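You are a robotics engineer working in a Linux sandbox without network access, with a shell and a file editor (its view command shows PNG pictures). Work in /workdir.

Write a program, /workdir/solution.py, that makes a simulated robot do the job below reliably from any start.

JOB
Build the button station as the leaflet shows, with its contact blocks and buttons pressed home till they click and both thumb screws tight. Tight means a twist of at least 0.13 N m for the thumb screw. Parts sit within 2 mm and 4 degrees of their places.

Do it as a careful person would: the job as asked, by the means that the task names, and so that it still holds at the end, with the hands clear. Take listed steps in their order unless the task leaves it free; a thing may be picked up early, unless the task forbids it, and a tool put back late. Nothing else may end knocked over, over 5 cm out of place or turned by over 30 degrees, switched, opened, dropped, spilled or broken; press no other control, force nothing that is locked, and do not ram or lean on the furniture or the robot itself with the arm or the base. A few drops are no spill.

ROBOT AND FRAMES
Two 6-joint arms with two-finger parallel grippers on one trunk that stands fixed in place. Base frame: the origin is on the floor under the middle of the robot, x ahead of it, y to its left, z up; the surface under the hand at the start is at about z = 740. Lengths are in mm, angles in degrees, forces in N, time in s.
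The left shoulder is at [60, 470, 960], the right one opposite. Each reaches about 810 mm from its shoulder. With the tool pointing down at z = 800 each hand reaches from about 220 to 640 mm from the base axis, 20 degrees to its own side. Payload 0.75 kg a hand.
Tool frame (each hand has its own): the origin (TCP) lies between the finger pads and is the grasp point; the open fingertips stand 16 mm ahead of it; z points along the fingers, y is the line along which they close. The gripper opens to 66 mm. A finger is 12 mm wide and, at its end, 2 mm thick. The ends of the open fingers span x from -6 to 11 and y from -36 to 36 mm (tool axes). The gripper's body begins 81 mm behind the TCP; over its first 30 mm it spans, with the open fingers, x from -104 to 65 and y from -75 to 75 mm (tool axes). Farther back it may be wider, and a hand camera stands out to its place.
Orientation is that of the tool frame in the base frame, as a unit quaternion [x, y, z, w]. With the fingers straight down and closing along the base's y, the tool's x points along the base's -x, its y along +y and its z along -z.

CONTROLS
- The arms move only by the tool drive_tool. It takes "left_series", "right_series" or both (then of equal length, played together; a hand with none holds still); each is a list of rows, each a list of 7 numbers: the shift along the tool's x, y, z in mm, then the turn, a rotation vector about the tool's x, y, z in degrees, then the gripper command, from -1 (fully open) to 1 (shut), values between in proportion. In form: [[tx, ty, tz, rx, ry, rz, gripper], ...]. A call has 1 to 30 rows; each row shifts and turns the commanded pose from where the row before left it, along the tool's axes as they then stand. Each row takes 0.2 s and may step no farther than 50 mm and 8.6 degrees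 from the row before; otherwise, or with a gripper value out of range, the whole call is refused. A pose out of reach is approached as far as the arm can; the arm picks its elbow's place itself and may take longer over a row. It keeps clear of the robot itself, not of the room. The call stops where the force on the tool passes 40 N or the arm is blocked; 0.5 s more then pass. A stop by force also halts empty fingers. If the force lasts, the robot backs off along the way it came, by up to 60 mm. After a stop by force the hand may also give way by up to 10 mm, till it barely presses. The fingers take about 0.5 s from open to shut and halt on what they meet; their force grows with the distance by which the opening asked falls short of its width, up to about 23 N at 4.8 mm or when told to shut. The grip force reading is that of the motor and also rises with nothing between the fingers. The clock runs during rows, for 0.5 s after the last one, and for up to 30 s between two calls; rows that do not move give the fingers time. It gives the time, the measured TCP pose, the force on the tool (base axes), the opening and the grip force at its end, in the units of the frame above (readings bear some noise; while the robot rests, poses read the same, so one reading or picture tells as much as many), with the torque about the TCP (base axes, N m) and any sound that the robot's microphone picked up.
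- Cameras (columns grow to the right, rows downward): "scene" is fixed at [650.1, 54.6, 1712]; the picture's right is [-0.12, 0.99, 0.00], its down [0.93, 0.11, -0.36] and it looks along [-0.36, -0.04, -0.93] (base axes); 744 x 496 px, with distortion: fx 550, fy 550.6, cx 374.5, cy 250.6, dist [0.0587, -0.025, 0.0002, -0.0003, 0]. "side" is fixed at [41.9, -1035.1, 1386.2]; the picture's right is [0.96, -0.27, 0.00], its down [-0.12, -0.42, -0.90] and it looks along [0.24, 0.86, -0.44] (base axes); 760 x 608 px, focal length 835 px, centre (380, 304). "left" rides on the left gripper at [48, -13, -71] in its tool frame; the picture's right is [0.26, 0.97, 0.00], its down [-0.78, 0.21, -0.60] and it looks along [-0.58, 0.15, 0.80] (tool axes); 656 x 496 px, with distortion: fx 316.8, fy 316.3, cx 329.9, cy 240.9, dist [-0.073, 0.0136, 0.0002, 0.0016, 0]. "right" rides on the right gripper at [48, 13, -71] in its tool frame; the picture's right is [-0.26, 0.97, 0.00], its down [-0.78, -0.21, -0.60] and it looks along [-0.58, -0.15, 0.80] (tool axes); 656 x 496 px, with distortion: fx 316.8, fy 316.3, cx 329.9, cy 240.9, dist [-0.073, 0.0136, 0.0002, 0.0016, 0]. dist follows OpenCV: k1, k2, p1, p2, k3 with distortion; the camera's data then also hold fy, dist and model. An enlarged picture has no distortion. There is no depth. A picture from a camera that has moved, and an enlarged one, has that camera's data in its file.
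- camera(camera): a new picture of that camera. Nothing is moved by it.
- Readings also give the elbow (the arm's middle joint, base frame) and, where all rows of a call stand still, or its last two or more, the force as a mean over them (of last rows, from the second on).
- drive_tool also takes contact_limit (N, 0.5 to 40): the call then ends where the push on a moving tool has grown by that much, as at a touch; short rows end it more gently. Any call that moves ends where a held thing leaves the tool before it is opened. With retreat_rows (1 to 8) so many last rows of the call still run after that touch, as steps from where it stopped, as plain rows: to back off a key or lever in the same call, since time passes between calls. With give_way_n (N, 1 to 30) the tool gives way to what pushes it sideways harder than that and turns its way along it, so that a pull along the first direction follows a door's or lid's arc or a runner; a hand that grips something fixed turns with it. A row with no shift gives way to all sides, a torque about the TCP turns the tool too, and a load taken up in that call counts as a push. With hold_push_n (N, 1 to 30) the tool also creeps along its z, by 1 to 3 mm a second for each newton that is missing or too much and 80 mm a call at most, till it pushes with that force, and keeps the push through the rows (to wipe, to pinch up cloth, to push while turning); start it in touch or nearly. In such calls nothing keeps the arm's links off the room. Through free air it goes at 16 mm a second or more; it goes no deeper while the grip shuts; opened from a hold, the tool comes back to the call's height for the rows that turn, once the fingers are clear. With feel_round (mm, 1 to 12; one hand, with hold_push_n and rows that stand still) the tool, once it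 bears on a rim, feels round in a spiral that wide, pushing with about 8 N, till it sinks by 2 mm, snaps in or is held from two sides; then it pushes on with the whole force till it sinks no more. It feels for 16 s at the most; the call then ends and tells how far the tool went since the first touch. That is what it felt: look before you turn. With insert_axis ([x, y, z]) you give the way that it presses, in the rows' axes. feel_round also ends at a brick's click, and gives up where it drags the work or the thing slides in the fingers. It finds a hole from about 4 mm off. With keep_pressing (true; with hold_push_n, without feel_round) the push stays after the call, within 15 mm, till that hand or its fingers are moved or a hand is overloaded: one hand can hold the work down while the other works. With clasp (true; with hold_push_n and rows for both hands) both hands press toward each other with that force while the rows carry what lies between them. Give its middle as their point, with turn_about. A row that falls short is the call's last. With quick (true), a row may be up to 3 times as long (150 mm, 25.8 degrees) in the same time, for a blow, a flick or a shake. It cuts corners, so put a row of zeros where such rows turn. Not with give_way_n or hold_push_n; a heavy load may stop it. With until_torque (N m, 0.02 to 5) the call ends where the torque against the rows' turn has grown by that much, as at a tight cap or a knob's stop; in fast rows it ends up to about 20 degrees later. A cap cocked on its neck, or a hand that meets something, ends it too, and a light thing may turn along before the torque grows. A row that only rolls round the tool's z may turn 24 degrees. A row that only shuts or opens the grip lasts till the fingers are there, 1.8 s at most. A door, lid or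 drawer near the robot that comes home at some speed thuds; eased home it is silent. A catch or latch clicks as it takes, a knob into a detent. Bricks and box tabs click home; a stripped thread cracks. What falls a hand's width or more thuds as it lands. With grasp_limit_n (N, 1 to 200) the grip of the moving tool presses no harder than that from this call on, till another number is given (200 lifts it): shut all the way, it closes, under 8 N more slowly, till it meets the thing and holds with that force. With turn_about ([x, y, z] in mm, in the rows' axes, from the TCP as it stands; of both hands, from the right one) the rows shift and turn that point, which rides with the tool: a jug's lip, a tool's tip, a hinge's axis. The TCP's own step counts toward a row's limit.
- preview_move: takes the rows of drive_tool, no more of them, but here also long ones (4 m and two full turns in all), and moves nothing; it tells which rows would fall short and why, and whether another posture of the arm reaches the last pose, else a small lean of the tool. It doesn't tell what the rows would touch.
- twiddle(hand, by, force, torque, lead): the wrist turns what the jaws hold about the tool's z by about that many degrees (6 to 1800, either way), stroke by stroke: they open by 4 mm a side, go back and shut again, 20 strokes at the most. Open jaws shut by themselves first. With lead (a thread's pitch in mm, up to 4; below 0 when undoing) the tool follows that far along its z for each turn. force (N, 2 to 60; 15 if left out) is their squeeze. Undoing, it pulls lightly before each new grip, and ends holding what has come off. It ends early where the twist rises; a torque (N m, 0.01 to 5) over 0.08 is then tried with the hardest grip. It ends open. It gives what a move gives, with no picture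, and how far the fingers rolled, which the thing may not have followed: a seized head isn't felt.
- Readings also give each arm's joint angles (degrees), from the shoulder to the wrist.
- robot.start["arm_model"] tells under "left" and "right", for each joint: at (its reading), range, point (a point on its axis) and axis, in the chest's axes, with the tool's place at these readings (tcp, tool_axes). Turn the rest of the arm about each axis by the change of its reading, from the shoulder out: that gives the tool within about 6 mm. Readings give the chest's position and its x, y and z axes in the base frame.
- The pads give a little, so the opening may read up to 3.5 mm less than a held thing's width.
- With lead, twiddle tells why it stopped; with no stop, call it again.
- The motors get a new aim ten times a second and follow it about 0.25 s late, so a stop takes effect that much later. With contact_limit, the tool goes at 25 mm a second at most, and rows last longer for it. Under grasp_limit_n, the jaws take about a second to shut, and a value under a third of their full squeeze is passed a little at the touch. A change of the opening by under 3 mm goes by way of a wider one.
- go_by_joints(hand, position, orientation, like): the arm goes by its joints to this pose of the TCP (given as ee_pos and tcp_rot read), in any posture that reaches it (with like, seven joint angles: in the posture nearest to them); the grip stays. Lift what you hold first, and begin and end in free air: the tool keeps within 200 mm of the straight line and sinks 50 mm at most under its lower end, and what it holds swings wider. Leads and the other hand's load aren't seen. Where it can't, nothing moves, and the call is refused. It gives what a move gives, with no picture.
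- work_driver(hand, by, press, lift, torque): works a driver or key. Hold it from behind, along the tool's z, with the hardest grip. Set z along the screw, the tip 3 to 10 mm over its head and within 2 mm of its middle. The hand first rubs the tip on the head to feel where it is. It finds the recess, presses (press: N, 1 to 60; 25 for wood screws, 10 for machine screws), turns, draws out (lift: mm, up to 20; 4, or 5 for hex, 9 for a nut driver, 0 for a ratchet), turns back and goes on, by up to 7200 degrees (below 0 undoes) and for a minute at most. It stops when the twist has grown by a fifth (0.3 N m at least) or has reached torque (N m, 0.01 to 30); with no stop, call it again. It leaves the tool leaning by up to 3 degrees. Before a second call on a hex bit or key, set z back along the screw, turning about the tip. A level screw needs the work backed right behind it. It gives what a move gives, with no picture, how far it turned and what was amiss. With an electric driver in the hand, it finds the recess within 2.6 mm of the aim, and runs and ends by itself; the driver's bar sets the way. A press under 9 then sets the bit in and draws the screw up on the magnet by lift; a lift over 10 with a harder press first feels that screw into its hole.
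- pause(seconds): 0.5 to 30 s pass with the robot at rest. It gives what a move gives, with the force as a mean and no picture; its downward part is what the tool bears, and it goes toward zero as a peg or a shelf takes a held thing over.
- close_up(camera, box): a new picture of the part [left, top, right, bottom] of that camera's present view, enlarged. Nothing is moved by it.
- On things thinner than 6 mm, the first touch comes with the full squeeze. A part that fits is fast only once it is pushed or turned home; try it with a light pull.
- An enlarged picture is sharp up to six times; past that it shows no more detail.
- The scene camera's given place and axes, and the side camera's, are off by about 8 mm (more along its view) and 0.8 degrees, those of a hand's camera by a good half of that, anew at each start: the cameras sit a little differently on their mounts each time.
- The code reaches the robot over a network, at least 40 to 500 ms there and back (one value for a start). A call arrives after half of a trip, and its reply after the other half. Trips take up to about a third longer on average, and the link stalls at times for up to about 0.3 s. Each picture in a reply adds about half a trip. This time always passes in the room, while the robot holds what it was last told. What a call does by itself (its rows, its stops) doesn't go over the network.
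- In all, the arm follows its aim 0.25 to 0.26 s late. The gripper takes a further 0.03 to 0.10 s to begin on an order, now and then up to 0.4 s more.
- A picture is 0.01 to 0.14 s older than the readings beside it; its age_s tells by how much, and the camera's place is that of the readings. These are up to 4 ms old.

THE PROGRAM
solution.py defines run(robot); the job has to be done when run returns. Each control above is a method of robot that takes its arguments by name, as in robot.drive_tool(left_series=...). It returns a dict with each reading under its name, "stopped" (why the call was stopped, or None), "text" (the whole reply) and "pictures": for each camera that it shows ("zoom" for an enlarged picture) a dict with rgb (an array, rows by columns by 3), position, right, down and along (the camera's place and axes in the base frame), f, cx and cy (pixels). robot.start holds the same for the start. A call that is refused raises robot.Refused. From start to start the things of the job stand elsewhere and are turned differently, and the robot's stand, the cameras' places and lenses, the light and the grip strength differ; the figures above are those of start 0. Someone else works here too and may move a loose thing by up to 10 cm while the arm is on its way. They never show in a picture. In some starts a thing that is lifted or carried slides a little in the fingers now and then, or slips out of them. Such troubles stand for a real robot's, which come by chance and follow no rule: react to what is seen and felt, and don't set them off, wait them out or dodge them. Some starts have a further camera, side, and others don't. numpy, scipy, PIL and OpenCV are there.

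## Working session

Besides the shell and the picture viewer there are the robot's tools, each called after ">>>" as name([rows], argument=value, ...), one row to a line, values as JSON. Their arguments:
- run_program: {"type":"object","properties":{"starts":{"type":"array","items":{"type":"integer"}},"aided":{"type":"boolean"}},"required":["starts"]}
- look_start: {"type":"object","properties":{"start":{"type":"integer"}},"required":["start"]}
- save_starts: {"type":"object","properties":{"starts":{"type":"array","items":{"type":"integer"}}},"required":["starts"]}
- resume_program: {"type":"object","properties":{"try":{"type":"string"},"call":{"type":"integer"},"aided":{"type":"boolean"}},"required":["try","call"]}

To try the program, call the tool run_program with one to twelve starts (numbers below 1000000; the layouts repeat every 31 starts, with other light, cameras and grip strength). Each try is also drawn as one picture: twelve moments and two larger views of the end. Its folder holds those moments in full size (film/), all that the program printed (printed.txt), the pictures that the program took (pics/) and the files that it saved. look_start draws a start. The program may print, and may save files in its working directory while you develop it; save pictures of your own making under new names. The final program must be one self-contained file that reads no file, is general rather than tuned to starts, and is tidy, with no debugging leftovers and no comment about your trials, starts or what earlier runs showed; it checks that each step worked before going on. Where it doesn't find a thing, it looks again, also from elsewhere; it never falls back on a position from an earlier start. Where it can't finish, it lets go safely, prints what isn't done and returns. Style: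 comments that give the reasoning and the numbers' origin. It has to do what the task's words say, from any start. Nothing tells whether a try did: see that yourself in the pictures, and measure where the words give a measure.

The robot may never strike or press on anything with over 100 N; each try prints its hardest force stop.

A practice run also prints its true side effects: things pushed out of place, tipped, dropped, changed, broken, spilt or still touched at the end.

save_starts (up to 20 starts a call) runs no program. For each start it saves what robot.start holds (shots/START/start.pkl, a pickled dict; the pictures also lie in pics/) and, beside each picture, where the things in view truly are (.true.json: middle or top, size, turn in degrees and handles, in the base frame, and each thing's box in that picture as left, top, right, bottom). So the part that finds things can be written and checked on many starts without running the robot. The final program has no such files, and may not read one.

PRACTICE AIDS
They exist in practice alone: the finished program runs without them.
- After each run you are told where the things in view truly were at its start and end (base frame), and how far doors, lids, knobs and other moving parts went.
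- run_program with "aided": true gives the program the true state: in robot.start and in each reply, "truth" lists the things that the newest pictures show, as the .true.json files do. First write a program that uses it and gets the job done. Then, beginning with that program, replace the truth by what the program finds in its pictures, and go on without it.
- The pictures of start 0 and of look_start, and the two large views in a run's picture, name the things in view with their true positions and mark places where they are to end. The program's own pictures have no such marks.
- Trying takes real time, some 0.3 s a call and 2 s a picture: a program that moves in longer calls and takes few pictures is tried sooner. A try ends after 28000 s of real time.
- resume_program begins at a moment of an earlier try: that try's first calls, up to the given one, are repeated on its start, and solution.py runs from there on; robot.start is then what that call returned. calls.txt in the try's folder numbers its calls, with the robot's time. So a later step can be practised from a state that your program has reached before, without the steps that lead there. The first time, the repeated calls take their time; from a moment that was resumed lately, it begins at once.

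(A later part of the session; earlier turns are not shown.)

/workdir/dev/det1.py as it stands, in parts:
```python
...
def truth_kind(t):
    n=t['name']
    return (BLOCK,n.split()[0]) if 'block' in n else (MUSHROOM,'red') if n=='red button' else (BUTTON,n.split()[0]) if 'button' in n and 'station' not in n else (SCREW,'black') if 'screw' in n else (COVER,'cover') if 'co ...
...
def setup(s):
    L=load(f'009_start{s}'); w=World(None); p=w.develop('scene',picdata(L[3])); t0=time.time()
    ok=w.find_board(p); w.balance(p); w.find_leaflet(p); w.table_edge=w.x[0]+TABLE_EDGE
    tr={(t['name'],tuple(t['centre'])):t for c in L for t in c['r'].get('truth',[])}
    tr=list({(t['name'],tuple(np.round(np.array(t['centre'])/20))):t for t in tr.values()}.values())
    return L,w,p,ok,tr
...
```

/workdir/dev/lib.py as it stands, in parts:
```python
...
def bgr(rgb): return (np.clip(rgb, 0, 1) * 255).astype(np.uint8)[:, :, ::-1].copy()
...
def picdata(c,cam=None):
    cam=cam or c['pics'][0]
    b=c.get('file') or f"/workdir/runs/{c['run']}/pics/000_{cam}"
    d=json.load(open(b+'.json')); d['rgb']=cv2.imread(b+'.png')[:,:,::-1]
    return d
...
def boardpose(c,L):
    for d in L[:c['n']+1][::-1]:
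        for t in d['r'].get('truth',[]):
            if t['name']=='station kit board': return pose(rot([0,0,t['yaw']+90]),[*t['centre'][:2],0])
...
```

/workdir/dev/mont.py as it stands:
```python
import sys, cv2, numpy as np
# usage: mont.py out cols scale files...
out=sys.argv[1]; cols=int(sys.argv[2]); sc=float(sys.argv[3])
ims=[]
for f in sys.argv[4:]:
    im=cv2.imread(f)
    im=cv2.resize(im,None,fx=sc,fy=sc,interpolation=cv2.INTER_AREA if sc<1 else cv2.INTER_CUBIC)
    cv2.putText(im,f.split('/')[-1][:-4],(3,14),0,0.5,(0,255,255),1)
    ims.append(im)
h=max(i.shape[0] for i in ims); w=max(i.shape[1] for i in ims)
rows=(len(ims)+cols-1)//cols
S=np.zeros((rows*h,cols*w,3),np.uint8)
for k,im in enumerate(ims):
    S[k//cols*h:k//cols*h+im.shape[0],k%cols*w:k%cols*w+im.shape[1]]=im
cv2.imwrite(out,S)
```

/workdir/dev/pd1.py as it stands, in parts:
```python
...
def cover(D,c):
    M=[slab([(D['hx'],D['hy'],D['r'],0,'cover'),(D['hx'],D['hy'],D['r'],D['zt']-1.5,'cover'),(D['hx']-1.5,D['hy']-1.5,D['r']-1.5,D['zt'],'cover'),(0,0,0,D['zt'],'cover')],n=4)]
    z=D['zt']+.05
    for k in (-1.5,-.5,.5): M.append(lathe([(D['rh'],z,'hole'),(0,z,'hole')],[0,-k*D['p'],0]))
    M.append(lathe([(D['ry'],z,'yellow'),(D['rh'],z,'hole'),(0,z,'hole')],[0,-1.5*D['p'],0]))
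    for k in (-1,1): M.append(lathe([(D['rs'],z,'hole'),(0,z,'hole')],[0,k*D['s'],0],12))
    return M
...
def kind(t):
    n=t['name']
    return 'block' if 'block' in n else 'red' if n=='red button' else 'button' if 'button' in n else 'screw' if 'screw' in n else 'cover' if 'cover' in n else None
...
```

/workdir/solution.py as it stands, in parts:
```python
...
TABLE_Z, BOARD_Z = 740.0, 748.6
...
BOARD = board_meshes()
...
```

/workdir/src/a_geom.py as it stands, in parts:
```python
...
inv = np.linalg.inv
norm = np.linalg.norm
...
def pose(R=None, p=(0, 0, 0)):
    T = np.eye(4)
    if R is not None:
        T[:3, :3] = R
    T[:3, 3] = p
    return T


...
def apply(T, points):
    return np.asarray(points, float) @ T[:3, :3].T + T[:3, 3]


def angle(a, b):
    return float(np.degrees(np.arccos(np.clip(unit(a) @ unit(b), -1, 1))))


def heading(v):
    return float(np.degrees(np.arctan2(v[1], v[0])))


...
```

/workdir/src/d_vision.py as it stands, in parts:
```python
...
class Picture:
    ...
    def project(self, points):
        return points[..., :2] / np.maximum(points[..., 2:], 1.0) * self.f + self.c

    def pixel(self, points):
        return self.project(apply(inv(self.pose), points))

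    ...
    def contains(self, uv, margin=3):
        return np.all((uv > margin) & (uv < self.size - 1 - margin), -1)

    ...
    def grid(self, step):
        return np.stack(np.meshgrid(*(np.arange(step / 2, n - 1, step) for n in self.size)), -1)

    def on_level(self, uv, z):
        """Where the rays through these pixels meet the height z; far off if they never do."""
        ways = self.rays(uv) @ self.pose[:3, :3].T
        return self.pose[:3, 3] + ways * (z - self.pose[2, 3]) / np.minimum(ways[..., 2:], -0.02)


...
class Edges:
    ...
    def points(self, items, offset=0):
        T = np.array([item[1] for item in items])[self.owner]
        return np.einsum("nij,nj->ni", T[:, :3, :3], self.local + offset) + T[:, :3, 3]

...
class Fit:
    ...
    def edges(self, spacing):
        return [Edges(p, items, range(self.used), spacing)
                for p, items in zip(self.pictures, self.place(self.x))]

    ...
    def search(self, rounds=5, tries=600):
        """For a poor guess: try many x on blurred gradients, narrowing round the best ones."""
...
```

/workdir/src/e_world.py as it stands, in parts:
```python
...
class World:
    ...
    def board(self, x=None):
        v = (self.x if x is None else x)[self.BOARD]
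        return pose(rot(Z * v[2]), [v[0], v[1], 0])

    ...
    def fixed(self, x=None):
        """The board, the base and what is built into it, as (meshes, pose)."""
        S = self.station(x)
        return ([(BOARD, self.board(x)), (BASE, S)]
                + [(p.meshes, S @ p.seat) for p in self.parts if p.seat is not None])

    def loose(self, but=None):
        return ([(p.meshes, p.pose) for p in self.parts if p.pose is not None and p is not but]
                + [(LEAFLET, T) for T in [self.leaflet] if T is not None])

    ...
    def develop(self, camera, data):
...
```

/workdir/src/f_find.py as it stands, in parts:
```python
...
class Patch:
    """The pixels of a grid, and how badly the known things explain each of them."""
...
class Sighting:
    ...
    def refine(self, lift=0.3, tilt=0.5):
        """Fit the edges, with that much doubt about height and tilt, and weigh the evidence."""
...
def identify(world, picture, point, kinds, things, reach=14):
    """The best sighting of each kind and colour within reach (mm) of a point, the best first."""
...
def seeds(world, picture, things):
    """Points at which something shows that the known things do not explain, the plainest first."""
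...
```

```bash
cd /workdir; cat src/e_world.py src/f_find.py; cat dev/det1.py; cat dev/lib.py; cat dev/mk.sh
```

```text
# ----------------------------------------------------------------------------------------------
# What is known of the room: where the board, the cameras and the hands truly are, and the parts
# ----------------------------------------------------------------------------------------------

class Part:
    def __init__(self, name, kind, colour):
        self.name, self.kind, self.colour = name, kind, colour
        self.meshes = kind.meshes[colour]
        self.pose = None        # where it lies loose, if that is known
        self.seat = None        # its pose in the station's frame, once it is there

    @property
    def centre(self):
        return apply(self.pose, self.kind.centre)


class World:
    """The arms' readings are off by a fixed angle at each joint, the cameras sit askew and the
    board lies loose. All of that is one state x with covariance P, which every picture of the
    board narrows, as in a Kalman filter."""

    BOARD, BASE, SCENE = slice(0, 3), slice(3, 6), slice(6, 12)
    JOINTS = {"left": slice(12, 18), "right": slice(24, 30)}
    MOUNT = {"left": slice(18, 24), "right": slice(30, 36)}
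    # Standard deviations at the start. The base has under a millimetre of play in its cleats.
    ARM_DOUBT = [1.0, 0.35, 0.35, 2.4, 1.5, 2.6, 3.8, 3.8, 3.8, 0.35, 0.35, 0.35]
    DOUBT = np.r_[15, 15, 1.5, 0.4, 0.4, 0.2, 6, 6, 6, 0.6, 0.6, 0.6, ARM_DOUBT, ARM_DOUBT]
    JITTER = np.array([0.25, 0.25, 0.25, 0.06, 0.06, 0.06])     # of a hand's camera, each picture

    def __init__(self, robot):
        self.robot, self.gains, self.gaps = robot, {}, {}
        self.x, self.P = np.zeros(36), np.diag(self.DOUBT ** 2)
        self.leaflet = self.table_edge = None
        self.blocks = [Part(f"{c} contact block", BLOCK, c) for c in SLOT_Y]
        self.cover = Part("cover", COVER, "cover")
        self.screws = [Part(f"{n} thumb screw", SCREW, "black") for n in ("first", "second")]
        self.buttons = [Part(f"{c} button", MUSHROOM if c == "red" else BUTTON, c) for c in SLOT_Y]
        self.parts = [*self.blocks, self.cover, *self.screws, *self.buttons]

    def board(self, x=None):
        v = (self.x if x is None else x)[self.BOARD]
        return pose(rot(Z * v[2]), [v[0], v[1], 0])

    def station(self, x=None):
        v = (self.x if x is None else x)[self.BASE]
        return self.board(x) @ pose(rot(Z * v[2]), STATION + [v[0], v[1], 0])

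    def mount(self, side, x=None):
        return MOUNT[side] @ twist((self.x if x is None else x)[self.MOUNT[side]])

    def camera(self, picture, x):
        side = picture.camera
        if side == "scene":
            return nudge(picture.told, x[self.SCENE])
        return forward(side, picture.q + x[self.JOINTS[side]]) @ self.mount(side, x)

    def level(self, xy):
        """The height of the board or the table there."""
        local = apply(inv(self.board()), [*xy[:2], 0])
        return BOARD_Z if np.all(np.abs(local[:2]) < BOARD_HALF) else TABLE_Z

    def fixed(self, x=None):
        """The board, the base and what is built into it, as (meshes, pose)."""
        S = self.station(x)
        return ([(BOARD, self.board(x)), (BASE, S)]
                + [(p.meshes, S @ p.seat) for p in self.parts if p.seat is not None])

    def loose(self, but=None):
        return ([(p.meshes, p.pose) for p in self.parts if p.pose is not None and p is not but]
                + [(LEAFLET, T) for T in [self.leaflet] if T is not None])

    def fingers(self, picture, x=None):
        """Both wedges and then their rear parts, in the frame of the camera that rides with them."""
        if picture.camera == "scene":
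            return []
        T = inv(self.mount(picture.camera, x))
        return [(FINGERS[s][k], T @ shift(Y * s * picture.gap / 2)) for k in (0, 1) for s in (1, -1)]

    def backdrop(self, picture, things):
        C = inv(picture.pose)
        return self.fingers(picture) + [(meshes, C @ T) for meshes, T in things]

    def shoot(self, camera, box=None):
        reply = (self.robot.camera(camera=camera) if box is None
                 else self.robot.close_up(camera=camera, box=[int(v) for v in box]))
        return self.develop(camera, reply["pictures"][camera if box is None else "zoom"])

    def develop(self, camera, data):
        picture = Picture(data, self.gains.get(camera))
        picture.camera = camera
        if camera in SIDE:
            picture.q = inverse(camera, picture.told @ inv(MOUNT[camera]))
            picture.gap = self.gaps[camera]
        picture.pose = self.camera(picture, self.x)
        return picture

    def balance(self, picture):
        """Take the camera's brightness and colour cast from the blue mat."""
        uv = picture.grid(9)
        _, paint, _ = picture.draw(self.backdrop(picture, self.fixed()), uv)
        seen = picture.at(uv, picture.raw)[paint == MATERIALS.index("mat")]
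        seen = seen[(seen[:, 2] > 1.15 * seen[:, 0]) & (seen[:, 2] > 0.2)]
        if len(seen) > 60:
            self.gains[picture.camera] = np.median(seen, 0) / PAINT["mat"]
            picture.set_gain(self.gains[picture.camera])

    def loosen(self, part, doubt):
        self.P[part, part] += np.diag(np.square(doubt))

    def learn(self, picture, search=False, fingers=False, held=None):
        """Fit the state to the edges of the fixed things, or of the fingers. True if they fit."""
        jitter = self.JITTER * (0.1 if picture.camera == "scene" else 1)
        L = np.linalg.cholesky(self.P)
        others = self.loose()

        def place(z):
            x = self.x + L @ z[:36]
            C = inv(self.camera(picture, x) @ twist(z[36:] * jitter))
            own = self.fingers(picture, x) + ([held] if held else [])
            room = [(meshes, C @ T) for meshes, T in self.fixed(x) + others]
            return [own + room if fingers else room + own]

        fit = Fit([picture], place, 42, 2 if fingers else len(self.fixed()), spacing=8)
        (fit.search() if search else fit).refine((12, 8, 5, 3) if search else (7, 4, 3))
        good = fit.support > 0.3 and fit.count > (60 if fingers else 130) and fit.x @ fit.x < 40
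        self.last_fit = fit
        if good:
            self.x = self.x + L @ fit.x[:36]
            self.P = L @ inv(fit.information)[:36, :36] @ L.T + 1e-8 * np.eye(36)
            picture.pose = self.camera(picture, self.x) @ twist(fit.x[36:] * jitter)
        return good

    def find_board(self, picture):
        """The mat is the one large blue patch on the grey table."""
        step = 5
        x, y = np.meshgrid(np.arange(190, 800, step), np.arange(-700, 700, step))
        uv = picture.pixel(np.stack([x, y, 0 * x + BOARD_Z], -1))
        seen, inside = picture.at(uv, picture.raw) + 0.03, picture.contains(uv)
        blue = np.log(seen[..., 2] / seen[..., 0])
        blue = np.clip(blue - np.percentile(blue[inside], 35), 0, 0.25) - 0.125
        share = cv2.blur(blue * inside, tuple((2 * BOARD_HALF / step).astype(int).tolist()),
                         borderType=cv2.BORDER_CONSTANT)
        self.x[self.BOARD] = x.flat[share.argmax()], y.flat[share.argmax()], 0
        self.loosen(self.BOARD, self.DOUBT[self.BOARD])
        self.balance(picture)
        return self.learn(picture, search=True)

    def find_leaflet(self, picture):
        """Slide and turn the leaflet behind the board till its red dots fall on red."""
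        red = np.maximum(picture.rgb[..., 0] - picture.rgb[..., 1:].max(-1) - 0.08, 0)
        scale = picture.f / (picture.pose[2, 3] - TABLE_Z)
        best = np.r_[self.x[0] + 205, self.x[1], 0]
        for reach, blur in (([45, 180, 14], 7), ([8, 9, 2.5], 3)):
            tries = best + reach * np.stack(np.meshgrid(
                *(np.linspace(-1, 1, n) for n in (15, 55, 15))), -1).reshape(225, 55, 3)
            a = np.radians(tries[..., 2])
            soft = cv2.GaussianBlur(red, (0, 0), blur * scale)
            score = sum(np.sqrt(picture.at(picture.pixel(np.stack(
                [tries[..., 0] + u * np.cos(a) - v * np.sin(a), tries[..., 1] + u * np.sin(a) + v * np.cos(a),
                 0 * a + TABLE_Z + w], -1)), soft)) for u, v, w in LEAFLET_DOTS)
            best = tries.reshape(-1, 3)[score.argmax()]
        self.leaflet = pose(rot(Z * best[2]), [best[0], best[1], TABLE_Z])


# ----------------------------------------------------------------------------------------------
# Finding parts: draw each way a part can lie, and keep what explains the picture best
# ----------------------------------------------------------------------------------------------

def tint_and_shade(seen, expected):
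    """The squared difference in tint, and the logarithm of the ratio of brightness."""
    seen, expected = seen + 0.06, expected + 0.06
    a, b = seen.sum(-1, keepdims=True), expected.sum(-1, keepdims=True)
    return ((seen / a - expected / b) ** 2).sum(-1), np.log(a / b)[..., 0]


class Patch:
    """The pixels of a grid, and how badly the known things explain each of them."""

    def __init__(self, world, picture, uv, things):
        self.picture, self.uv = picture, uv
        self.items = world.backdrop(picture, things)
        owner, self.paint, normal = picture.draw(self.items, uv)
        self.seen = picture.at(uv)
        # Nothing shows behind a finger or the leaflet, and the table's edge ends the search.
        ground = picture.on_level(uv, TABLE_Z + 10)
        self.free = (picture.contains(uv, 1) & ((owner < 0) | (owner >= len(world.fingers(picture))))
                     & (self.paint != MATERIALS.index("paper")))
        self.on_table = ground[..., 0] > world.table_edge
        tint, shade = tint_and_shade(self.seen, picture.look(self.paint, normal))
        # Table and mat are each as bright as their lighter half is hereabouts.
        plain = np.zeros_like(self.free)
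        for name in ("table", "mat"):
            mine = (self.paint == MATERIALS.index(name)) & self.free & self.on_table
            if (mine & (tint < 0.05 ** 2)).sum() > 40:
                shade[mine] -= np.percentile(shade[mine & (tint < 0.05 ** 2)], 60)
            plain |= mine
        self.plain, self.tint, self.shade = plain, tint, shade
        lit = (shade / np.where(plain, 0.09, 0.22)) ** 2
        shadow = np.where(shade < 0, 2.5 + (np.minimum(shade + 0.5, 0) / 0.15) ** 2, 99)
        self.cost = np.minimum(tint / np.where(plain, 0.025, 0.05) ** 2 + np.minimum(lit, shadow), 10)
        self.cost = np.where(self.on_table, self.cost, np.minimum(self.cost, 3))
        self.maps = {}

    def gain(self, paint, top):
        """For each pixel: how much better this paint explains it than the known things do."""
        if (paint, top) not in self.maps:
            name = MATERIALS[paint]
            expected = np.minimum(COLOURS[paint] * (1.0 if top else 0.7), 1 / self.picture.gain)
            tint, shade = tint_and_shade(self.seen, expected)
            # Metal mirrors anything; coloured plastic fades in highlights.
            spread = 0.45 if name == "steel" else 0.17 if name in ("white", "cover") and top else 0.3
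            fade = 0.04 if np.ptp(COLOURS[paint]) < 0.1 else 0.075
            cost = tint / fade ** 2 + (shade / spread) ** 2 + 2 * np.log(spread / 0.12)
            self.maps[paint, top] = ((self.cost - np.minimum(cost, 10)) * self.free).astype(np.float32)
        return self.maps[paint, top]

    def layers(self, meshes, T):
        """The part alone as masks, one for each paint on its tops and on its sides."""
        owner, paint, normal = self.picture.draw([(meshes, inv(self.picture.pose) @ T)], self.uv)
        label = np.where(owner == 0, 2 * paint + (normal @ self.picture.pose[2, :3] > 0.5), -1)
        return {divmod(int(k), 2): label == k for k in np.unique(label) if k >= 0}


class Sighting:
    """A part of some kind and colour at a pose, fitted to one picture."""

    def __init__(self, patch, kind, colour, T):
        self.patch, self.kind, self.colour, self.pose = patch, kind, colour, T
        self.score = self.support = 0.0

    @property
    def centre(self):
        return apply(self.pose, self.kind.centre)

    def refine(self, lift=0.3, tilt=0.5):
        """Fit the edges, with that much doubt about height and tilt, and weigh the evidence."""
        patch, kind, meshes = self.patch, self.kind, self.kind.meshes[self.colour]
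        picture, start = patch.picture, self.pose @ shift(kind.centre)
        C, doubt = inv(picture.pose), np.array([2.5, 2.5, lift, tilt, tilt, 7])
        scale = picture.f / norm(start[:3, 3] - picture.pose[:3, 3])

        def moved(x):
            return nudge(start, x * doubt) @ shift(-kind.centre)

        fit = Fit([picture], lambda x: [[(meshes, C @ moved(x))] + patch.items], 6,
                  spacing=max(3, 2 * scale))
        fit.refine([max(3, int(mm * scale)) for mm in ((4, 4, 2, 1) if tilt > 2 else (3, 1.5, 1))])
        found = Sighting(patch, kind, self.colour, moved(fit.x))
        area = sum(patch.gain(*key)[mask].sum() for key, mask in patch.layers(meshes, found.pose).items())
        step = norm(patch.uv[0, 1] - patch.uv[0, 0]) / scale
        found.support, found.fit = fit.support, fit
        found.area = area * step ** 2
        found.edge = (fit.support - 0.25) * fit.count * fit.spacing / scale
        found.score = found.area / 40 + found.edge - fit.x @ fit.x / 2 - 6 * (tilt > 2)
        return found


def patch_round(world, picture, point, half, things):
    scale = picture.f / norm(point - picture.pose[:3, 3])
    s = np.linspace(-half, half, 91) * scale
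    return Patch(world, picture, picture.pixel(point) + np.stack(np.meshgrid(s, s), -1), things)


def placings(world, kind, uv, picture, height=None):
    """The ways in which a part seen at this pixel may lie."""
    spot = picture.on_level(uv, BOARD_Z + 12)
    local = apply(inv(world.board()), spot)[:2]
    inset = BOARD_HALF - np.abs(local)
    levels = [z for z, may in ((BOARD_Z, inset.min() > -12), (TABLE_Z, inset.min() < 8)) if may]
    turns = [rot(Z * yaw) @ rot(v) for v, period in kind.rests
             for yaw in range(0, period, 10 if kind in (SCREW, COVER) else 20)]
    ways = [(R, z) for R in turns for z in levels]
    if kind is BLOCK and -28 < inset.min() < 5:
        # A block may stand on the table with one end up on the board's edge.
        outward = np.eye(3)[inset.argmin()] * np.sign(local[inset.argmin()])
        ways += [(rot(np.cross(Z, outward) * 21) @ R, TABLE_Z) for R in turns[:27]]
    for R, z in ways:
        height = apply(kind.resting(R, spot[:2], z), kind.centre)[2]
        yield kind.resting(R, picture.on_level(uv, height)[:2], z)


def identify(world, picture, point, kinds, things, reach=14):
    """The best sighting of each kind and colour within reach (mm) of a point, the best first."""
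    half = max(kind.radius for kind in kinds) + reach + 3
    patch, uv = patch_round(world, picture, point, half, things), picture.pixel(point)
    n, step = int(np.ceil(reach / half * 45)), patch.uv[0, 1, 0] - patch.uv[0, 0, 0]
    guesses = []
    for kind in kinds:
        stand_in = MATERIALS.index(next(iter(kind.meshes)))
        for T in placings(world, kind, uv, picture):
            layers = patch.layers(kind.shape, T)
            if not layers:
                continue
            u, v, w, h = cv2.boundingRect(np.any(list(layers.values()), 0)[n:-n, n:-n].astype(np.uint8))
            masks = {key: m[n + v:n + v + h, n + u:n + u + w].astype(np.float32) for key, m in layers.items()}

            def slide(paint, top, mask):
                return cv2.matchTemplate(patch.gain(paint, top)[v:v + h + 2 * n, u:u + w + 2 * n],
                                         mask, cv2.TM_CCORR)

            shared = sum(slide(*key, m) for key, m in masks.items() if key[0] != stand_in)
            for colour in kind.meshes:
                total = shared + sum(slide(MATERIALS.index(colour), key[1], m)
                                     for key, m in masks.items() if key[0] == stand_in)
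                _, best, _, at = cv2.minMaxLoc(total)
                centre = apply(T, kind.centre)
                moved = picture.on_level(uv + (np.array(at) - n) * step, centre[2]) - centre
                guesses.append((best * (half / 45) ** 2, kind, colour, shift(moved) @ T))
    guesses.sort(key=lambda g: -g[0])
    # Only the best few unlike guesses are worth fitting.
    found = []
    for area, kind, colour, T in guesses:
        if len(found) == 8 or area < 0.6 * guesses[0][0] - 500:
            break
        alike = [f for f in found if (f.kind, f.colour) == (kind, colour)]
        if len(alike) < 4 and all(norm(f.pose[:3, 2] - T[:3, 2]) > 0.3 or abs(f.pose[2, 3] - T[2, 3]) > 5
                                  or not kind.round and abs(f.pose[:3, 0] @ T[:3, 0]) < 0.85 for f in alike):
            found.append(Sighting(patch, kind, colour, T))
    found = sorted((f.refine() for f in found), key=lambda f: -f.score)
    found += [f.refine(2.5, 7) for f in found[:2] if f.kind is not COVER]
    return sorted(found, key=lambda f: -f.score)


def seeds(world, picture, things):
    """Points at which something shows that the known things do not explain, the plainest first."""
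    scale = picture.f / norm(picture.on_level(picture.size / 2, TABLE_Z) - picture.pose[:3, 3])
    uv = picture.grid(max(2.0, 2.2 * scale))
    patch = Patch(world, picture, uv, things)
    # The light changes across a whole picture, so here brightness counts against the surroundings.
    around = cv2.medianBlur(np.clip(patch.shade * 100 + 128, 0, 255).astype(np.uint8), 31) / 100 - 1.28
    shade = patch.shade - np.where(patch.plain, around, 0)
    odd = np.minimum(patch.tint / 0.04 ** 2 + (shade / np.where(shade > 0, 0.1, 0.25)) ** 2, 8)
    odd = np.where(patch.plain, odd, np.maximum(patch.cost - 4, 0)) * patch.free * patch.on_table
    # Opening takes out lines and lettering, which are thinner than any part.
    odd = cv2.morphologyEx(odd.astype(np.float32), cv2.MORPH_OPEN, np.ones((3, 3), np.uint8))
    odd = cv2.GaussianBlur(odd, (0, 0), 3)
    peaks = (odd == cv2.dilate(odd, np.ones((11, 11), np.uint8))) & (odd > 0.6)
    order = np.argsort(-odd[peaks])
    return picture.on_level(uv[peaks][order], BOARD_Z + 12), odd[peaks][order]
exec(open('/workdir/dev/lib.py').read())
def truth_kind(t):
    n=t['name']
    return (BLOCK,n.split()[0]) if 'block' in n else (MUSHROOM,'red') if n=='red button' else (BUTTON,n.split()[0]) if 'button' in n and 'station' not in n else (SCREW,'black') if 'screw' in n else (COVER,'cover') if 'cover' in n else None
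NAME={BLOCK:'K',BUTTON:'B',MUSHROOM:'M',SCREW:'S',COVER:'C'}
def setup(s):
    L=load(f'009_start{s}'); w=World(None); p=w.develop('scene',picdata(L[3])); t0=time.time()
    ok=w.find_board(p); w.balance(p); w.find_leaflet(p); w.table_edge=w.x[0]+TABLE_EDGE
    tr={(t['name'],tuple(t['centre'])):t for c in L for t in c['r'].get('truth',[])}
    tr=list({(t['name'],tuple(np.round(np.array(t['centre'])/20))):t for t in tr.values()}.values())
    return L,w,p,ok,tr
if __name__=='__main__':
  for s in (32,35,36,37,40,42,43,44,46,47,51,54):
    t0=time.time(); L,w,p,ok,tr=setup(s); W=boardpose(L[3],L); lf=[t for t in tr if 'leaflet' in t['name']]
    print(s,ok,round(w.last_fit.support,2),w.x[:3]-[*W[:2,3],0],(apply(w.leaflet,[99,0,0])[:2]-lf[0]['centre'][:2],heading(w.leaflet[:,0])-lf[0]['yaw']-90) if lf else '',round(time.time()-t0,1),end=' ')
    t0=time.time(); T=[w.develop('scene',picdata(c)) for c in L[4:]]
    print([ (int(w.learn(t)),round(w.last_fit.support,2)) for t in T[1:3]+T[5:7]],w.x[:3]-[*W[:2,3],0],w.x[3:6],round(time.time()-t0,1))
import glob, pickle, time, sys, os, json
for _f in sorted(glob.glob('/workdir/src/[a-z]_*.py')):
    exec(compile(open(_f).read(), _f, 'exec'))
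np.set_printoptions(precision=2, suppress=True, linewidth=170)
def draw(fit, k=0, scale=1):
    edges, uv, miss, w = fit.detail
    o = sum(len(e.owner) for e in edges[:k]); e = edges[k]; n = len(e.owner)
    im = (np.clip(e.picture.rgb, 0, 1) * 255).astype(np.uint8)[:, :, ::-1].copy()
    im = cv2.resize(im, None, fx=scale, fy=scale, interpolation=cv2.INTER_CUBIC)
    for p, m, ww, a in zip(uv[o:o+n], miss[o:o+n], w[o:o+n], e.across):
        c = (0, 255, 0) if ww > .4 else (0, 255, 255) if ww > .1 else (0, 0, 255)
        P = ((p + .5) * scale - .5) * 16
        cv2.circle(im, tuple(int(v) for v in P), 14, c, -1, cv2.LINE_AA, 4)
    return im
def grid(ims, cols, name='/workdir/view/a.png', sc=1):
    h = max(i.shape[0] for i in ims); w = max(i.shape[1] for i in ims)
    S = np.zeros(((len(ims) + cols - 1) // cols * h, cols * w, 3), np.uint8)
    for k, im in enumerate(ims):
        S[k // cols * h:k // cols * h + im.shape[0], k % cols * w:k % cols * w + im.shape[1]] = im
    if sc != 1: S = cv2.resize(S, None, fx=sc, fy=sc, interpolation=cv2.INTER_AREA if sc < 1 else cv2.INTER_CUBIC)
    cv2.imwrite(name, S)
def bgr(rgb): return (np.clip(rgb, 0, 1) * 255).astype(np.uint8)[:, :, ::-1].copy()
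def load(run):
    L=[json.loads(l) for l in open(f'/workdir/runs/{run}/calls.jsonl')]
    last=L[0]['r']
    for c in L:
        if 'clock' in c['r']: last=c['r']
        c['read']=last; c['run']=run
    files=sorted((f for f in glob.glob(f'/workdir/runs/{run}/pics/*.json') if not os.path.basename(f).startswith('000') and 'true' not in f),key=lambda f:int(os.path.basename(f).split('_')[0]))
    cs=[c for c in L[1:] if c['pics']]
    for c,f in zip(cs,files[max(0,len(files)-len(cs)):]): c['file']=f[:-5]
    return L
def picdata(c,cam=None):
    cam=cam or c['pics'][0]
    b=c.get('file') or f"/workdir/runs/{c['run']}/pics/000_{cam}"
    d=json.load(open(b+'.json')); d['rgb']=cv2.imread(b+'.png')[:,:,::-1]
    return d
def jq(r,side): return np.array(r[side+'_joint angles'])[[0,1,3,4,5,6]]
def rp(r,side): return pose(Rotation.from_quat(r[side+'_tcp_rot']).as_matrix(),r[side+'_ee_pos'])
def sources(meshes, local):
    """for each local point: global vertex ids and t of the nearest edge"""
    off=np.cumsum([0]+[len(m.points) for m in meshes]); V=np.vstack([m.points for m in meshes])
    E=np.vstack([m.edges[:,:2]+o for m,o in zip(meshes,off)])
    a=V[E[:,0]].astype('f'); d=(V[E[:,1]]-V[E[:,0]]).astype('f'); loc=local.astype('f')
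    t=np.clip((loc@d.T-(a*d).sum(1))/(d*d).sum(1),0,1)
    dist=sum((loc[:,None,k]-a[None,:,k]-t*d[None,:,k])**2 for k in range(3))
    i=dist.argmin(1)
    return E[i,0],E[i,1],t[np.arange(len(i)),i]
def dims_step(fits, make, D, keys, item=0, prior=1.0):
    """one Gauss-Newton step on the dimensions; fits are refined Fits"""
    M=make(D); V=np.vstack([m.points for m in M])
    dV=[(np.vstack([m.points for m in make({**D,k:D[k]+.01})])-V)/.01 for k in keys]
    H=np.eye(len(keys))/prior**2; g=np.zeros(len(keys))
    for f in fits:
        edges,uv,miss,w=f.detail
        _,J=f.linear(edges); items=f.place(f.x)
        A=np.einsum('ni,nik->nk',np.vstack([e.across for e in edges]),J)
        Bs=[]
        for e,it in zip(edges,items):
            i0,i1,t=sources(M,e.local); p0=e.pixels(it); own=(np.isin(e.owner,item))[:,None]
            Bs.append(np.stack([((e.picture.project(e.points(it,own*.01*(d[i0]*(1-t[:,None])+d[i1]*t[:,None])))-p0)*e.across).sum(1)/.01 for d in dV],1))
        Bm=np.vstack(Bs)
        sigma=np.concatenate([np.hypot(0.5,0.2*e.picture.f/e.depth) for e in edges]); W=.25*w/sigma**2
        Haa=A.T*W@A+np.eye(A.shape[1]); Hab=A.T*W@Bm; ga=A.T*W@miss-f.x
        H+=Bm.T*W@Bm-Hab.T@np.linalg.solve(Haa,Hab); g+=Bm.T*W@miss-Hab.T@np.linalg.solve(Haa,ga)
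    s=np.linalg.solve(H,g); sd=np.sqrt(np.diag(inv(H)))
    print(' '.join(f'{k}={D[k]+a:.2f}({b:.2f})' for k,a,b in zip(keys,s,sd)))
    return {**D,**{k:D[k]+a for k,a in zip(keys,s)}}
def survey(p, items, step=9):
    u,v=np.meshgrid(np.arange(4,p.size[0]-4,step),np.arange(4,p.size[1]-4,step)); uv=np.stack([u,v],-1).astype(float)
    d,o,pa,n=cast(items,p.rays(uv.reshape(-1,2)))
    return p.at(uv,p.raw).reshape(-1,3),o,pa,n
def mat_gain(p,items):
    c,o,pa,n=survey(p,items); m=(o>=0)&(pa==MATERIALS.index('mat')); c=c[m]
    c=c[(c[:,2]>1.2*c[:,0])&(c[:,2]>.22)]
    return np.median(c,0)/PAINT['mat'] if len(c)>50 else None
def boardpose(c,L):
    for d in L[:c['n']+1][::-1]:
        for t in d['r'].get('truth',[]):
            if t['name']=='station kit board': return pose(rot([0,0,t['yaw']+90]),[*t['centre'][:2],0])
def dims_multi(fits, make, D, keys, prior=1.0):
    """make(D) gives one mesh list per fitted item"""
    def verts(D): return [np.vstack([m.points for m in M]) for M in make(D)]
    MM=make(D); V=verts(D); dV=[[(a-b)/.01 for a,b in zip(verts({**D,k:D[k]+.01}),V)] for k in keys]
    H=np.eye(len(keys))/prior**2; g=np.zeros(len(keys))
    for f in fits:
        edges,uv,miss,w=f.detail
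        _,J=f.linear(edges); items=f.place(f.x)
        A=np.einsum('ni,nik->nk',np.vstack([e.across for e in edges]),J)
        Bs=[]
        for e,it in zip(edges,items):
            if not len(e.owner): continue
            off=np.zeros((len(keys),len(e.owner),3))
            for k,M in enumerate(MM):
                m=e.owner==k
                if m.any():
                    i0,i1,t=sources(M,e.local[m])
                    for j,d in enumerate(dV): off[j,m]=d[k][i0]*(1-t[:,None])+d[k][i1]*t[:,None]
            p0=e.pixels(it)
            Bs.append(np.stack([((e.picture.project(e.points(it,.01*o))-p0)*e.across).sum(1)/.01 for o in off],1))
        Bm=np.vstack(Bs)
        sigma=np.concatenate([np.hypot(0.5,0.2*e.picture.f/e.depth) for e in edges]); W=.25*w/sigma**2
        Haa=A.T*W@A+np.eye(A.shape[1]); Hab=A.T*W@Bm; ga=A.T*W@miss-f.x
        H+=Bm.T*W@Bm-Hab.T@np.linalg.solve(Haa,Hab); g+=Bm.T*W@miss-Hab.T@np.linalg.solve(Haa,ga)
    s=np.linalg.solve(H,g); sd=np.sqrt(np.diag(inv(H)))
    print(' '.join(f'{k}={D[k]+a:.2f}({b:.2f})' for k,a,b in zip(keys,s,sd)))
    return {**D,**{k:D[k]+a for k,a in zip(keys,s)}}
#!/bin/bash
# usage: mk.sh extra-files...   (concatenates src and the given development files into solution.py)
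cd /workdir; cat src/[a-z]_*.py "$@" > solution.py; python -m py_compile solution.py && wc -l solution.py
```

View /workdir/start0/pics/000_scene.png

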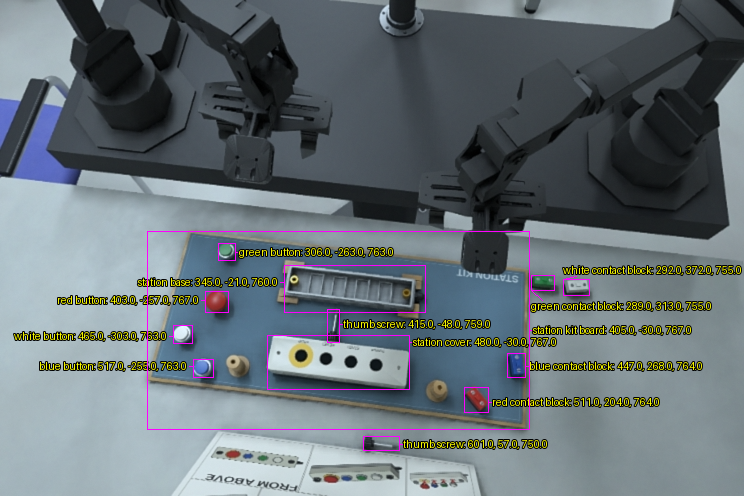

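```bash
cd /workdir; cat dev/e5.py dev/recorder.py; ls runs/009_start32 runs/009_start32/pics; python - <<'E'
import json
L=[json.loads(l) for l in open('/workdir/runs/009_start32/calls.jsonl')]
for t in L[3]['r']['truth']: print(t)
print(L[1]['r']['text'][:1500])
E
```

```text
def down(p,yaw=0,tilt=(0,0)):
    return pose(rot([*tilt,0])@rot([0,0,yaw])@np.diag([-1.,1,-1]),p)
def run(robot):
    robot=Recorder(robot)
    B=np.array([t for t in robot.start['truth'] if t['name']=='station kit board'][0]['centre'])
    for s in SIDE:
        T=down([260,-560*SIDE[s],1080],-20*SIDE[s]); robot.go_by_joints(hand=s,position=T[:3,3].tolist(),orientation=Rotation.from_matrix(T[:3,:3]).as_quat().tolist())
    robot.tag='scene'; r=robot.camera(camera='scene'); p=Picture(r['pictures']['scene'])
    robot.tag='tile'
    for dx in(-100,115):
        for dy in(-360,-120,120,360):
            c=apply(inv(p.pose),[B[0]+dx,B[1]+dy,750]); h=p.f*150/c[2]*np.array([p.size[0]/p.size[1],1])
            uv=np.clip(p.project(c),h,p.size-h)
            robot.close_up(camera='scene',box=[int(v) for v in np.r_[uv-h,uv+h]])

import json as _json, time as _time
class Recorder:
    """Development only: logs every call."""
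    def __init__(self, robot):
        self._r=robot; self.start=robot.start; self.Refused=robot.Refused; self.n=0; self.tag=''
        self._f=open('calls.jsonl','w'); self._log('start',{},robot.start)
    def _log(self,name,k,r):
        d={a:b for a,b in r.items() if a not in('pictures','arm_model')}
        if 'truth' in d and name!='start' and not r.get('pictures'): d.pop('truth')
        self._f.write(_json.dumps(dict(n=self.n,call=name,tag=self.tag,args=k,r=d,pics=list(r.get('pictures',{}))),default=lambda o:np.asarray(o).tolist())+'\n'); self._f.flush()
    def __getattr__(self,name):
        def call(**k):
            self.n+=1
            try: r=getattr(self._r,name)(**k)
            except self.Refused as e:
                self._log(name,k,{'refused':str(e)}); raise
            self._log(name,k,r); return r
        return call
runs/009_start32:
calls.jsonl
calls.txt
film
film.png
pics
printed.txt
solution.py

runs/009_start32/pics:
000_left.json
000_left.png
000_right.json
000_right.png
000_scene.json
000_scene.png
000_side.json
000_side.png
003_scene.json
003_scene.png
004_zoom.json
004_zoom.png
005_zoom.json
005_zoom.png
006_zoom.json
006_zoom.png
007_zoom.json
007_zoom.png
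008_zoom.json
008_zoom.png
009_zoom.json
009_zoom.png
010_zoom.json
010_zoom.png
011_zoom.json
011_zoom.png
{'name': 'station cover', 'centre': [585.0, 8.0, 767.0], 'size': [232.0, 58.0, 36.0], 'yaw': -112.0, 'tilt': 0, 'foot_top_z': [749.0, 785.0]}
{'name': 'white contact block', 'centre': [405.0, 276.0, 764.0], 'size': [18.0, 34.0, 31.0], 'yaw': 12.0, 'tilt': 0, 'foot_top_z': [749.0, 780.0]}
{'name': 'green contact block', 'centre': [517.0, 239.0, 764.0], 'size': [18.0, 34.0, 31.0], 'yaw': -159.0, 'tilt': 0, 'foot_top_z': [749.0, 780.0]}
{'name': 'blue contact block', 'centre': [382.0, 165.0, 764.0], 'size': [18.0, 34.0, 31.0], 'yaw': 177.0, 'tilt': 0, 'foot_top_z': [749.0, 780.0]}
{'name': 'red contact block', 'centre': [389.0, -28.0, 764.0], 'size': [18.0, 34.0, 31.0], 'yaw': -169.0, 'tilt': 0, 'foot_top_z': [749.0, 780.0]}
{'name': 'white button', 'centre': [563.0, -249.0, 763.0], 'size': [29.0, 29.0, 29.0], 'yaw': -164.0, 'tilt': 0, 'foot_top_z': [749.0, 778.0]}
{'name': 'green button', 'centre': [400.0, -155.0, 763.0], 'size': [29.0, 29.0, 29.0], 'yaw': -151.0, 'tilt': 0, 'foot_top_z': [749.0, 778.0]}
{'name': 'blue button', 'centre': [303.0, -281.0, 754.0], 'size': [29.0, 29.0, 29.0], 'yaw': -77.0, 'tilt': 180, 'foot_top_z': [740.0, 769.0]}
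{'name': 'red button', 'centre': [490.0, -264.0, 767.0], 'size': [36.0, 36.0, 37.0], 'yaw': 56.0, 'tilt': 0, 'foot_top_z': [749.0, 786.0]}
{'name': 'thumb screw', 'centre': [630.0, 171.0, 759.0], 'size': [20.0, 20.0, 58.0], 'yaw': -38.0, 'tilt': 90, 'foot_top_z': [746.0, 771.0]}
{'name': 'thumb screw', 'centre': [612.0, -205.0, 759.0], 'size': [20.0, 20.0, 58.0], 'yaw': -175.0, 'tilt': 90, 'foot_top_z': [746.0, 771.0]}
clock: 2.3
left_ee_pos: [261.8, 559.7, 1077.2]
left_tcp_rot: [-0.175, 0.985, 0.0, -0.006]
left_force: [2.1, 0.4, 0.3]
left_torque: [0.05, -0.16, -0.03]
left_finger_gap: 66.0
left_grip_force: 0.0
left_joint angles: [-23.9, -25.5, 0.0, 111.6, -0.1, 94.6, -3.9]
left_elbow: [-9.1, 441.2, 1255.4]
right_ee_pos: [262.3, -119.2, 1072.7]
right_tcp_rot: [-0.002, 1.0, -0.005, -0.004]
right_force: [0.9, -0.7, 1.0]
right_torque: [0.02, 0.02, 0.02]
right_finger_gap: 65.9
right_grip_force: 0.0
right_joint angles: [60.0, 9.7, 0.0, 75.2, 0.2, 96.0, 59.7]
right_elbow: [116.2, -376.7, 1244.9]
chest position: [-0.0, 0.0, 960.0]
chest axes: [[1.0, 0.0, 0.0], [0.0, 1.0, 0.0], [0.0, 0.0, 1.0]]
```

```bash
cd /workdir; export OMP_NUM_THREADS=1; cat > dev/det2.py <<'E'
exec(open('/workdir/dev/det1.py').read().split("if __name__")[0])
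def outline(im,p,meshes,T,col=(0,255,0)):
    C=inv(p.pose)@T; eye=inv(C)[:3,3]
    for m in meshes:
        facing=((eye-m.points[m.faces[:,0]])*m.normals).sum(1)>0
        a,b=facing[m.edges[:,2]],facing[m.edges[:,3]]
        uv=p.project(apply(C,m.points))
        for e in m.edges[(a!=b)|(a&m.sharp)]:
            cv2.line(im,tuple(int(v*16) for v in uv[e[0]]),tuple(int(v*16) for v in uv[e[1]]),col,1,cv2.LINE_AA,4)
if __name__=='__main__':
  s=int(sys.argv[1]); L,w,p,ok,tr=setup(s)
  T=[w.develop('scene',picdata(c)) for c in L[4:]]
  ims=[]
  for t in T:
    t0=time.time(); pts,odd=seeds(w,t,w.fixed()+w.loose()); im=bgr(t.rgb)
    outline(im,t,BOARD,w.board(),(0,255,255)); outline(im,t,LEAFLET,w.leaflet,(0,255,255))
    for q,o in zip(pts,odd):
        uv=tuple(int(v) for v in t.pixel(q)); cv2.circle(im,uv,6,(255,0,255),2); cv2.putText(im,f'{o:.1f}',uv,0,.7,(0,0,255),2)
    ims.append(im); print(len(pts),round(time.time()-t0,2))
  grid(ims,4,sc=.62)
E
python dev/det2.py 43
```

```text
4 0.08
8 0.09
9 0.1
10 0.08
5 0.06
15 0.07
12 0.08
8 0.06
```

View /workdir/view/a.png

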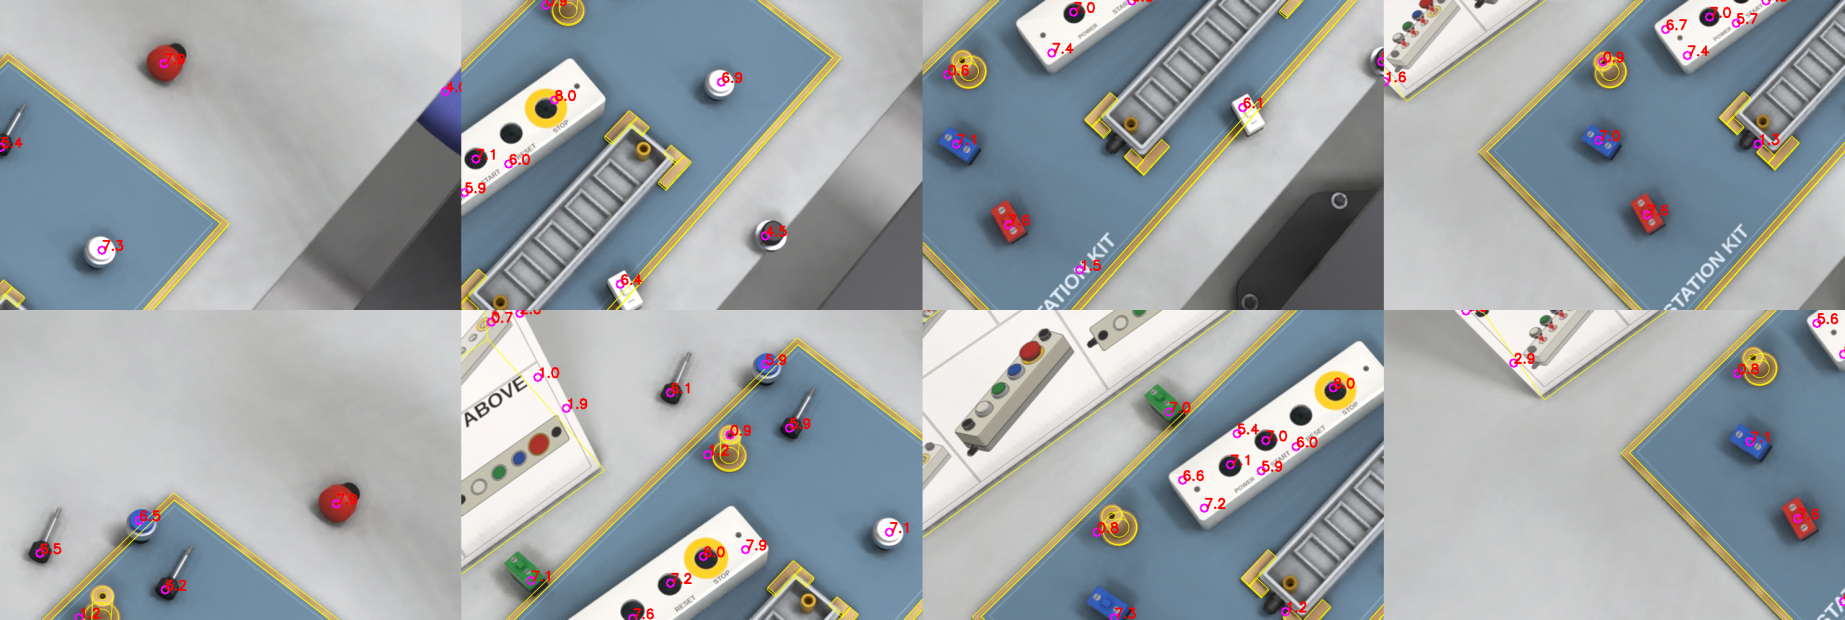

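```bash
cd /workdir; export OMP_NUM_THREADS=1; python - <<'E'
import re
s=open('src/f_find.py').read()
s=s.replace("""        fit.refine([max(3, int(mm * scale)) for mm in ((4, 4, 2, 1) if tilt > 2 else (3, 1.5, 1))])
""","""        if kind is COVER and tilt < 2:
            fit.search(3, 200)
        fit.refine([max(3, int(mm * scale)) for mm in ((4, 4, 2, 1) if tilt > 2 else (3, 1.5, 1))])
""")
s+='''

def find_cover(world, picture, things):
    """The cover is known by its yellow ring; wood and brass are far less yellow."""
    spot = picture.on_level(picture.size / 2, TABLE_Z)
    uv = picture.grid(max(2.0, 3 * picture.f / norm(spot - picture.pose[:3, 3])))
    patch = Patch(world, picture, uv, things)
    yellow = (patch.seen[..., :2].min(-1) - patch.seen[..., 2] > 0.35) & patch.free & patch.on_table
    yellow = cv2.GaussianBlur(yellow.astype(np.float32), (0, 0), 5)
    if yellow.max() < 0.1:
        return []
    at = uv.reshape(-1, 2)[yellow.argmax()]
    return identify(world, picture, picture.on_level(at, BOARD_Z + 35), [COVER], things, 9)
'''
open('src/f_find.py','w').write(s)
E
cat > dev/det3.py <<'E'
exec(open('/workdir/dev/det2.py').read().split("if __name__=='__main__':\n  s=")[0])
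SMALL=[BLOCK,BUTTON,MUSHROOM,SCREW]
def tilt(T): return angle(T[:3,2],Z)
def desc(f): return f'{NAME[f.kind]}{f.colour[0:3]} t{tilt(f.pose):.0f} {f.score:.0f}({f.area/40:.0f},{f.support:.2f})'
if __name__=='__main__':
 for s in map(int,sys.argv[1:]):
  L,w,p,ok,tr=setup(s); W=boardpose(L[3],L); corr=W@inv(w.board())
  t0=time.time(); c=find_cover(w,p,w.fixed()+w.loose())[0]; w.cover.pose=c.pose
  tc=[t for t in tr if 'cover' in t['name']][0]
  print('== start',s,'cover',desc(c),(apply(corr@c.pose,18*Z)-tc['centre']).round(0),round((heading(c.pose[:3,0])-tc['yaw']+90+90)%180-90,1),round(time.time()-t0,1))
  T=[w.develop('scene',picdata(c)) for c in L[4:]]; ims=[]
  for t in T:
    t0=time.time(); things=w.fixed()+w.loose(); pts,odd=seeds(w,t,things); im=bgr(t.rgb)
    for q,o in zip(pts,odd):
        if not t.contains(t.pixel(q),60): continue
        t0=time.time(); F=identify(w,t,q,SMALL,things)
        if not F: continue
        f=F[0]; cc=apply(corr,f.centre)
        near=min([x for x in tr if truth_kind(x) and 'cover' not in x['name']],key=lambda x:norm(cc[:2]-x['centre'][:2])); d=norm(cc[:2]-near['centre'][:2])
        good=truth_kind(near)==(f.kind,f.colour) or (near['tilt']>170 and f.kind is BUTTON)
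        good=good and abs(tilt(f.pose)-near['tilt'])<12
        alt=[g for g in F if (g.kind,g.colour)!=(f.kind,f.colour) or norm(g.pose[:3,2]-f.pose[:3,2])>.5]
        if d<35 and good and f.score>25 and (not alt or alt[0].score<f.score-10): st='ok'
        else: st='NONE' if d>35 else 'weak' if good else 'BAD'
        if st!='ok' and not(st=='NONE' and f.score<10): print(st,f'odd{o:.1f}',near['name'] if d<35 else '',near['tilt'],'|',desc(f),'|',desc(alt[0]) if alt else '',round(time.time()-t0,1))
        outline(im,t,f.kind.meshes[f.colour],f.pose,(0,255,0) if st=='ok' else (0,0,255))
    ims.append(im)
  grid(ims,4,name=f'/workdir/view/det{s}.png',sc=.62)
E
time python dev/det3.py 43 32
```

```text
== start 43 cover Ccov t0 3597(3030,0.81) [ 1. -0. -1.] 0.8 0.5
weak odd4.5 green button 180 | Bblu t180 82(24,0.51) | Bgre t180 82(24,0.51) 1.5
NONE odd1.0  90 | Kwhi t11 21(24,0.28) | Kwhi t80 19(38,0.20) 1.5
NONE odd2.9  0 | Kwhi t4 31(50,0.20) | Kwhi t94 21(51,0.14) 1.7
== start 32 cover Ccov t0 3510(2922,0.83) [ 1. -1. -1.] -0.4 0.6
weak odd5.2 blue button 180 | Bblu t180 103(24,0.60) | Bgre t180 103(24,0.60) 1.6
weak odd5.2 blue button 180 | Bblu t180 106(24,0.60) | Bgre t180 106(24,0.60) 1.5
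weak odd1.0 thumb screw 90 | Sbla t90 -35(-6,0.08) |  1.5
weak odd0.8 thumb screw 90 | Sbla t90 -48(-14,0.07) | Bblu t74 -57(-15,0.06) 1.5
real	1m31.165s
user	1m28.634s
sys	0m0.420s
```

```bash
cd /workdir; export OMP_NUM_THREADS=1; (python dev/det3.py 35 36 37 40 42 > /tmp/d1.txt &  python dev/det3.py 44 46 47 51 54 > /tmp/d2.txt; wait); cat /tmp/d1.txt /tmp/d2.txt | grep -v ' -[0-9]*(.*| [A-Z].* -' | cut -c1-130
```

```text
== start 35 cover Ccov t0 3682(3165,0.76) [ 1. -1. -1.] 0.0 0.6
BAD odd1.0 thumb screw 80 | Bwhi t74 -47(-10,0.09) |  1.3
== start 36 cover Ccov t0 3549(2999,0.80) [ 1.  1. -1.] -0.3 0.6
BAD odd1.4 red contact block 90 | Bwhi t87 -65(-30,0.13) |  1.3
NONE odd3.1  90 | Kwhi t90 21(67,0.03) | Kwhi t0 20(79,0.02) 1.5
== start 37 cover Ccov t0 3665(3061,0.85) [ 1. -0. -1.] -0.1 0.6
BAD odd1.7 white contact block 90 | Bwhi t3 -16(13,0.15) |  1.4
== start 40 cover Ccov t0 3559(2940,0.85) [ 1.  1. -1.] 0.3 0.6
NONE odd7.0  80 | Kwhi t180 192(224,0.10) | Kgre t180 173(218,0.03) 1.7
weak odd5.9 green button 180 | Bblu t178 105(36,0.67) | Bgre t178 105(36,0.67) 1.5
== start 42 cover Ccov t0 3670(3075,0.83) [ 1. -0. -1.] -0.1 0.6
NONE odd4.1  90 | Kwhi t4 81(93,0.21) | Kwhi t90 54(86,0.11) 1.6
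== start 44 cover Ccov t0 3816(3203,0.85) [ 2. -0. -1.] 0.5 0.6
== start 46 cover Ccov t0 3709(3079,0.87) [ 1.  1. -1.] 0.1 0.6
BAD odd5.8 blue button 180 | Bblu t165 92(54,0.47) | Bgre t165 92(54,0.47) 1.6
NONE odd2.3  0 | Kwhi t8 23(55,0.15) | Bwhi t0 -0(40,0.11) 1.6
== start 47 cover Ccov t0 3342(2752,0.84) [ 0.  2. -1.] 0.4 0.6
weak odd6.7 green button 180 | Bblu t180 141(73,0.66) | Bgre t180 141(73,0.66) 1.5
NONE odd2.4  0 | Kwhi t0 66(96,0.14) | Bwhi t0 27(80,0.05) 1.5
== start 51 cover Ccov t0 3096(2609,0.74) [ 1. -0. -1.] -0.7 0.6
weak odd5.5 green button 180 | Bblu t180 66(4,0.52) | Bgre t180 66(4,0.52) 1.7
BAD odd6.2 blue contact block 90 | Kblu t4 98(103,0.26) | Bblu t0 43(54,0.18) 1.5
== start 54 cover Ccov t0 3339(2868,0.72) [-0.  1. -1.] 0.3 0.6
BAD odd6.8 blue button 0 | Bblu t13 171(78,0.89) |  1.7
weak odd1.4 thumb screw 90 | Sbla t90 -31(-16,0.17) |  1.3
weak odd0.9 thumb screw 90 | Sbla t90 -41(-27,0.17) |  1.4
BAD odd7.3 red button 0 | Mred t12 226(164,0.67) | Kred t0 82(105,0.16) 1.2
```

```bash
cd /workdir; python dev/mont.py view/a.png 1 0.9 view/det51.png view/det40.png
```

```text
(no output)
```

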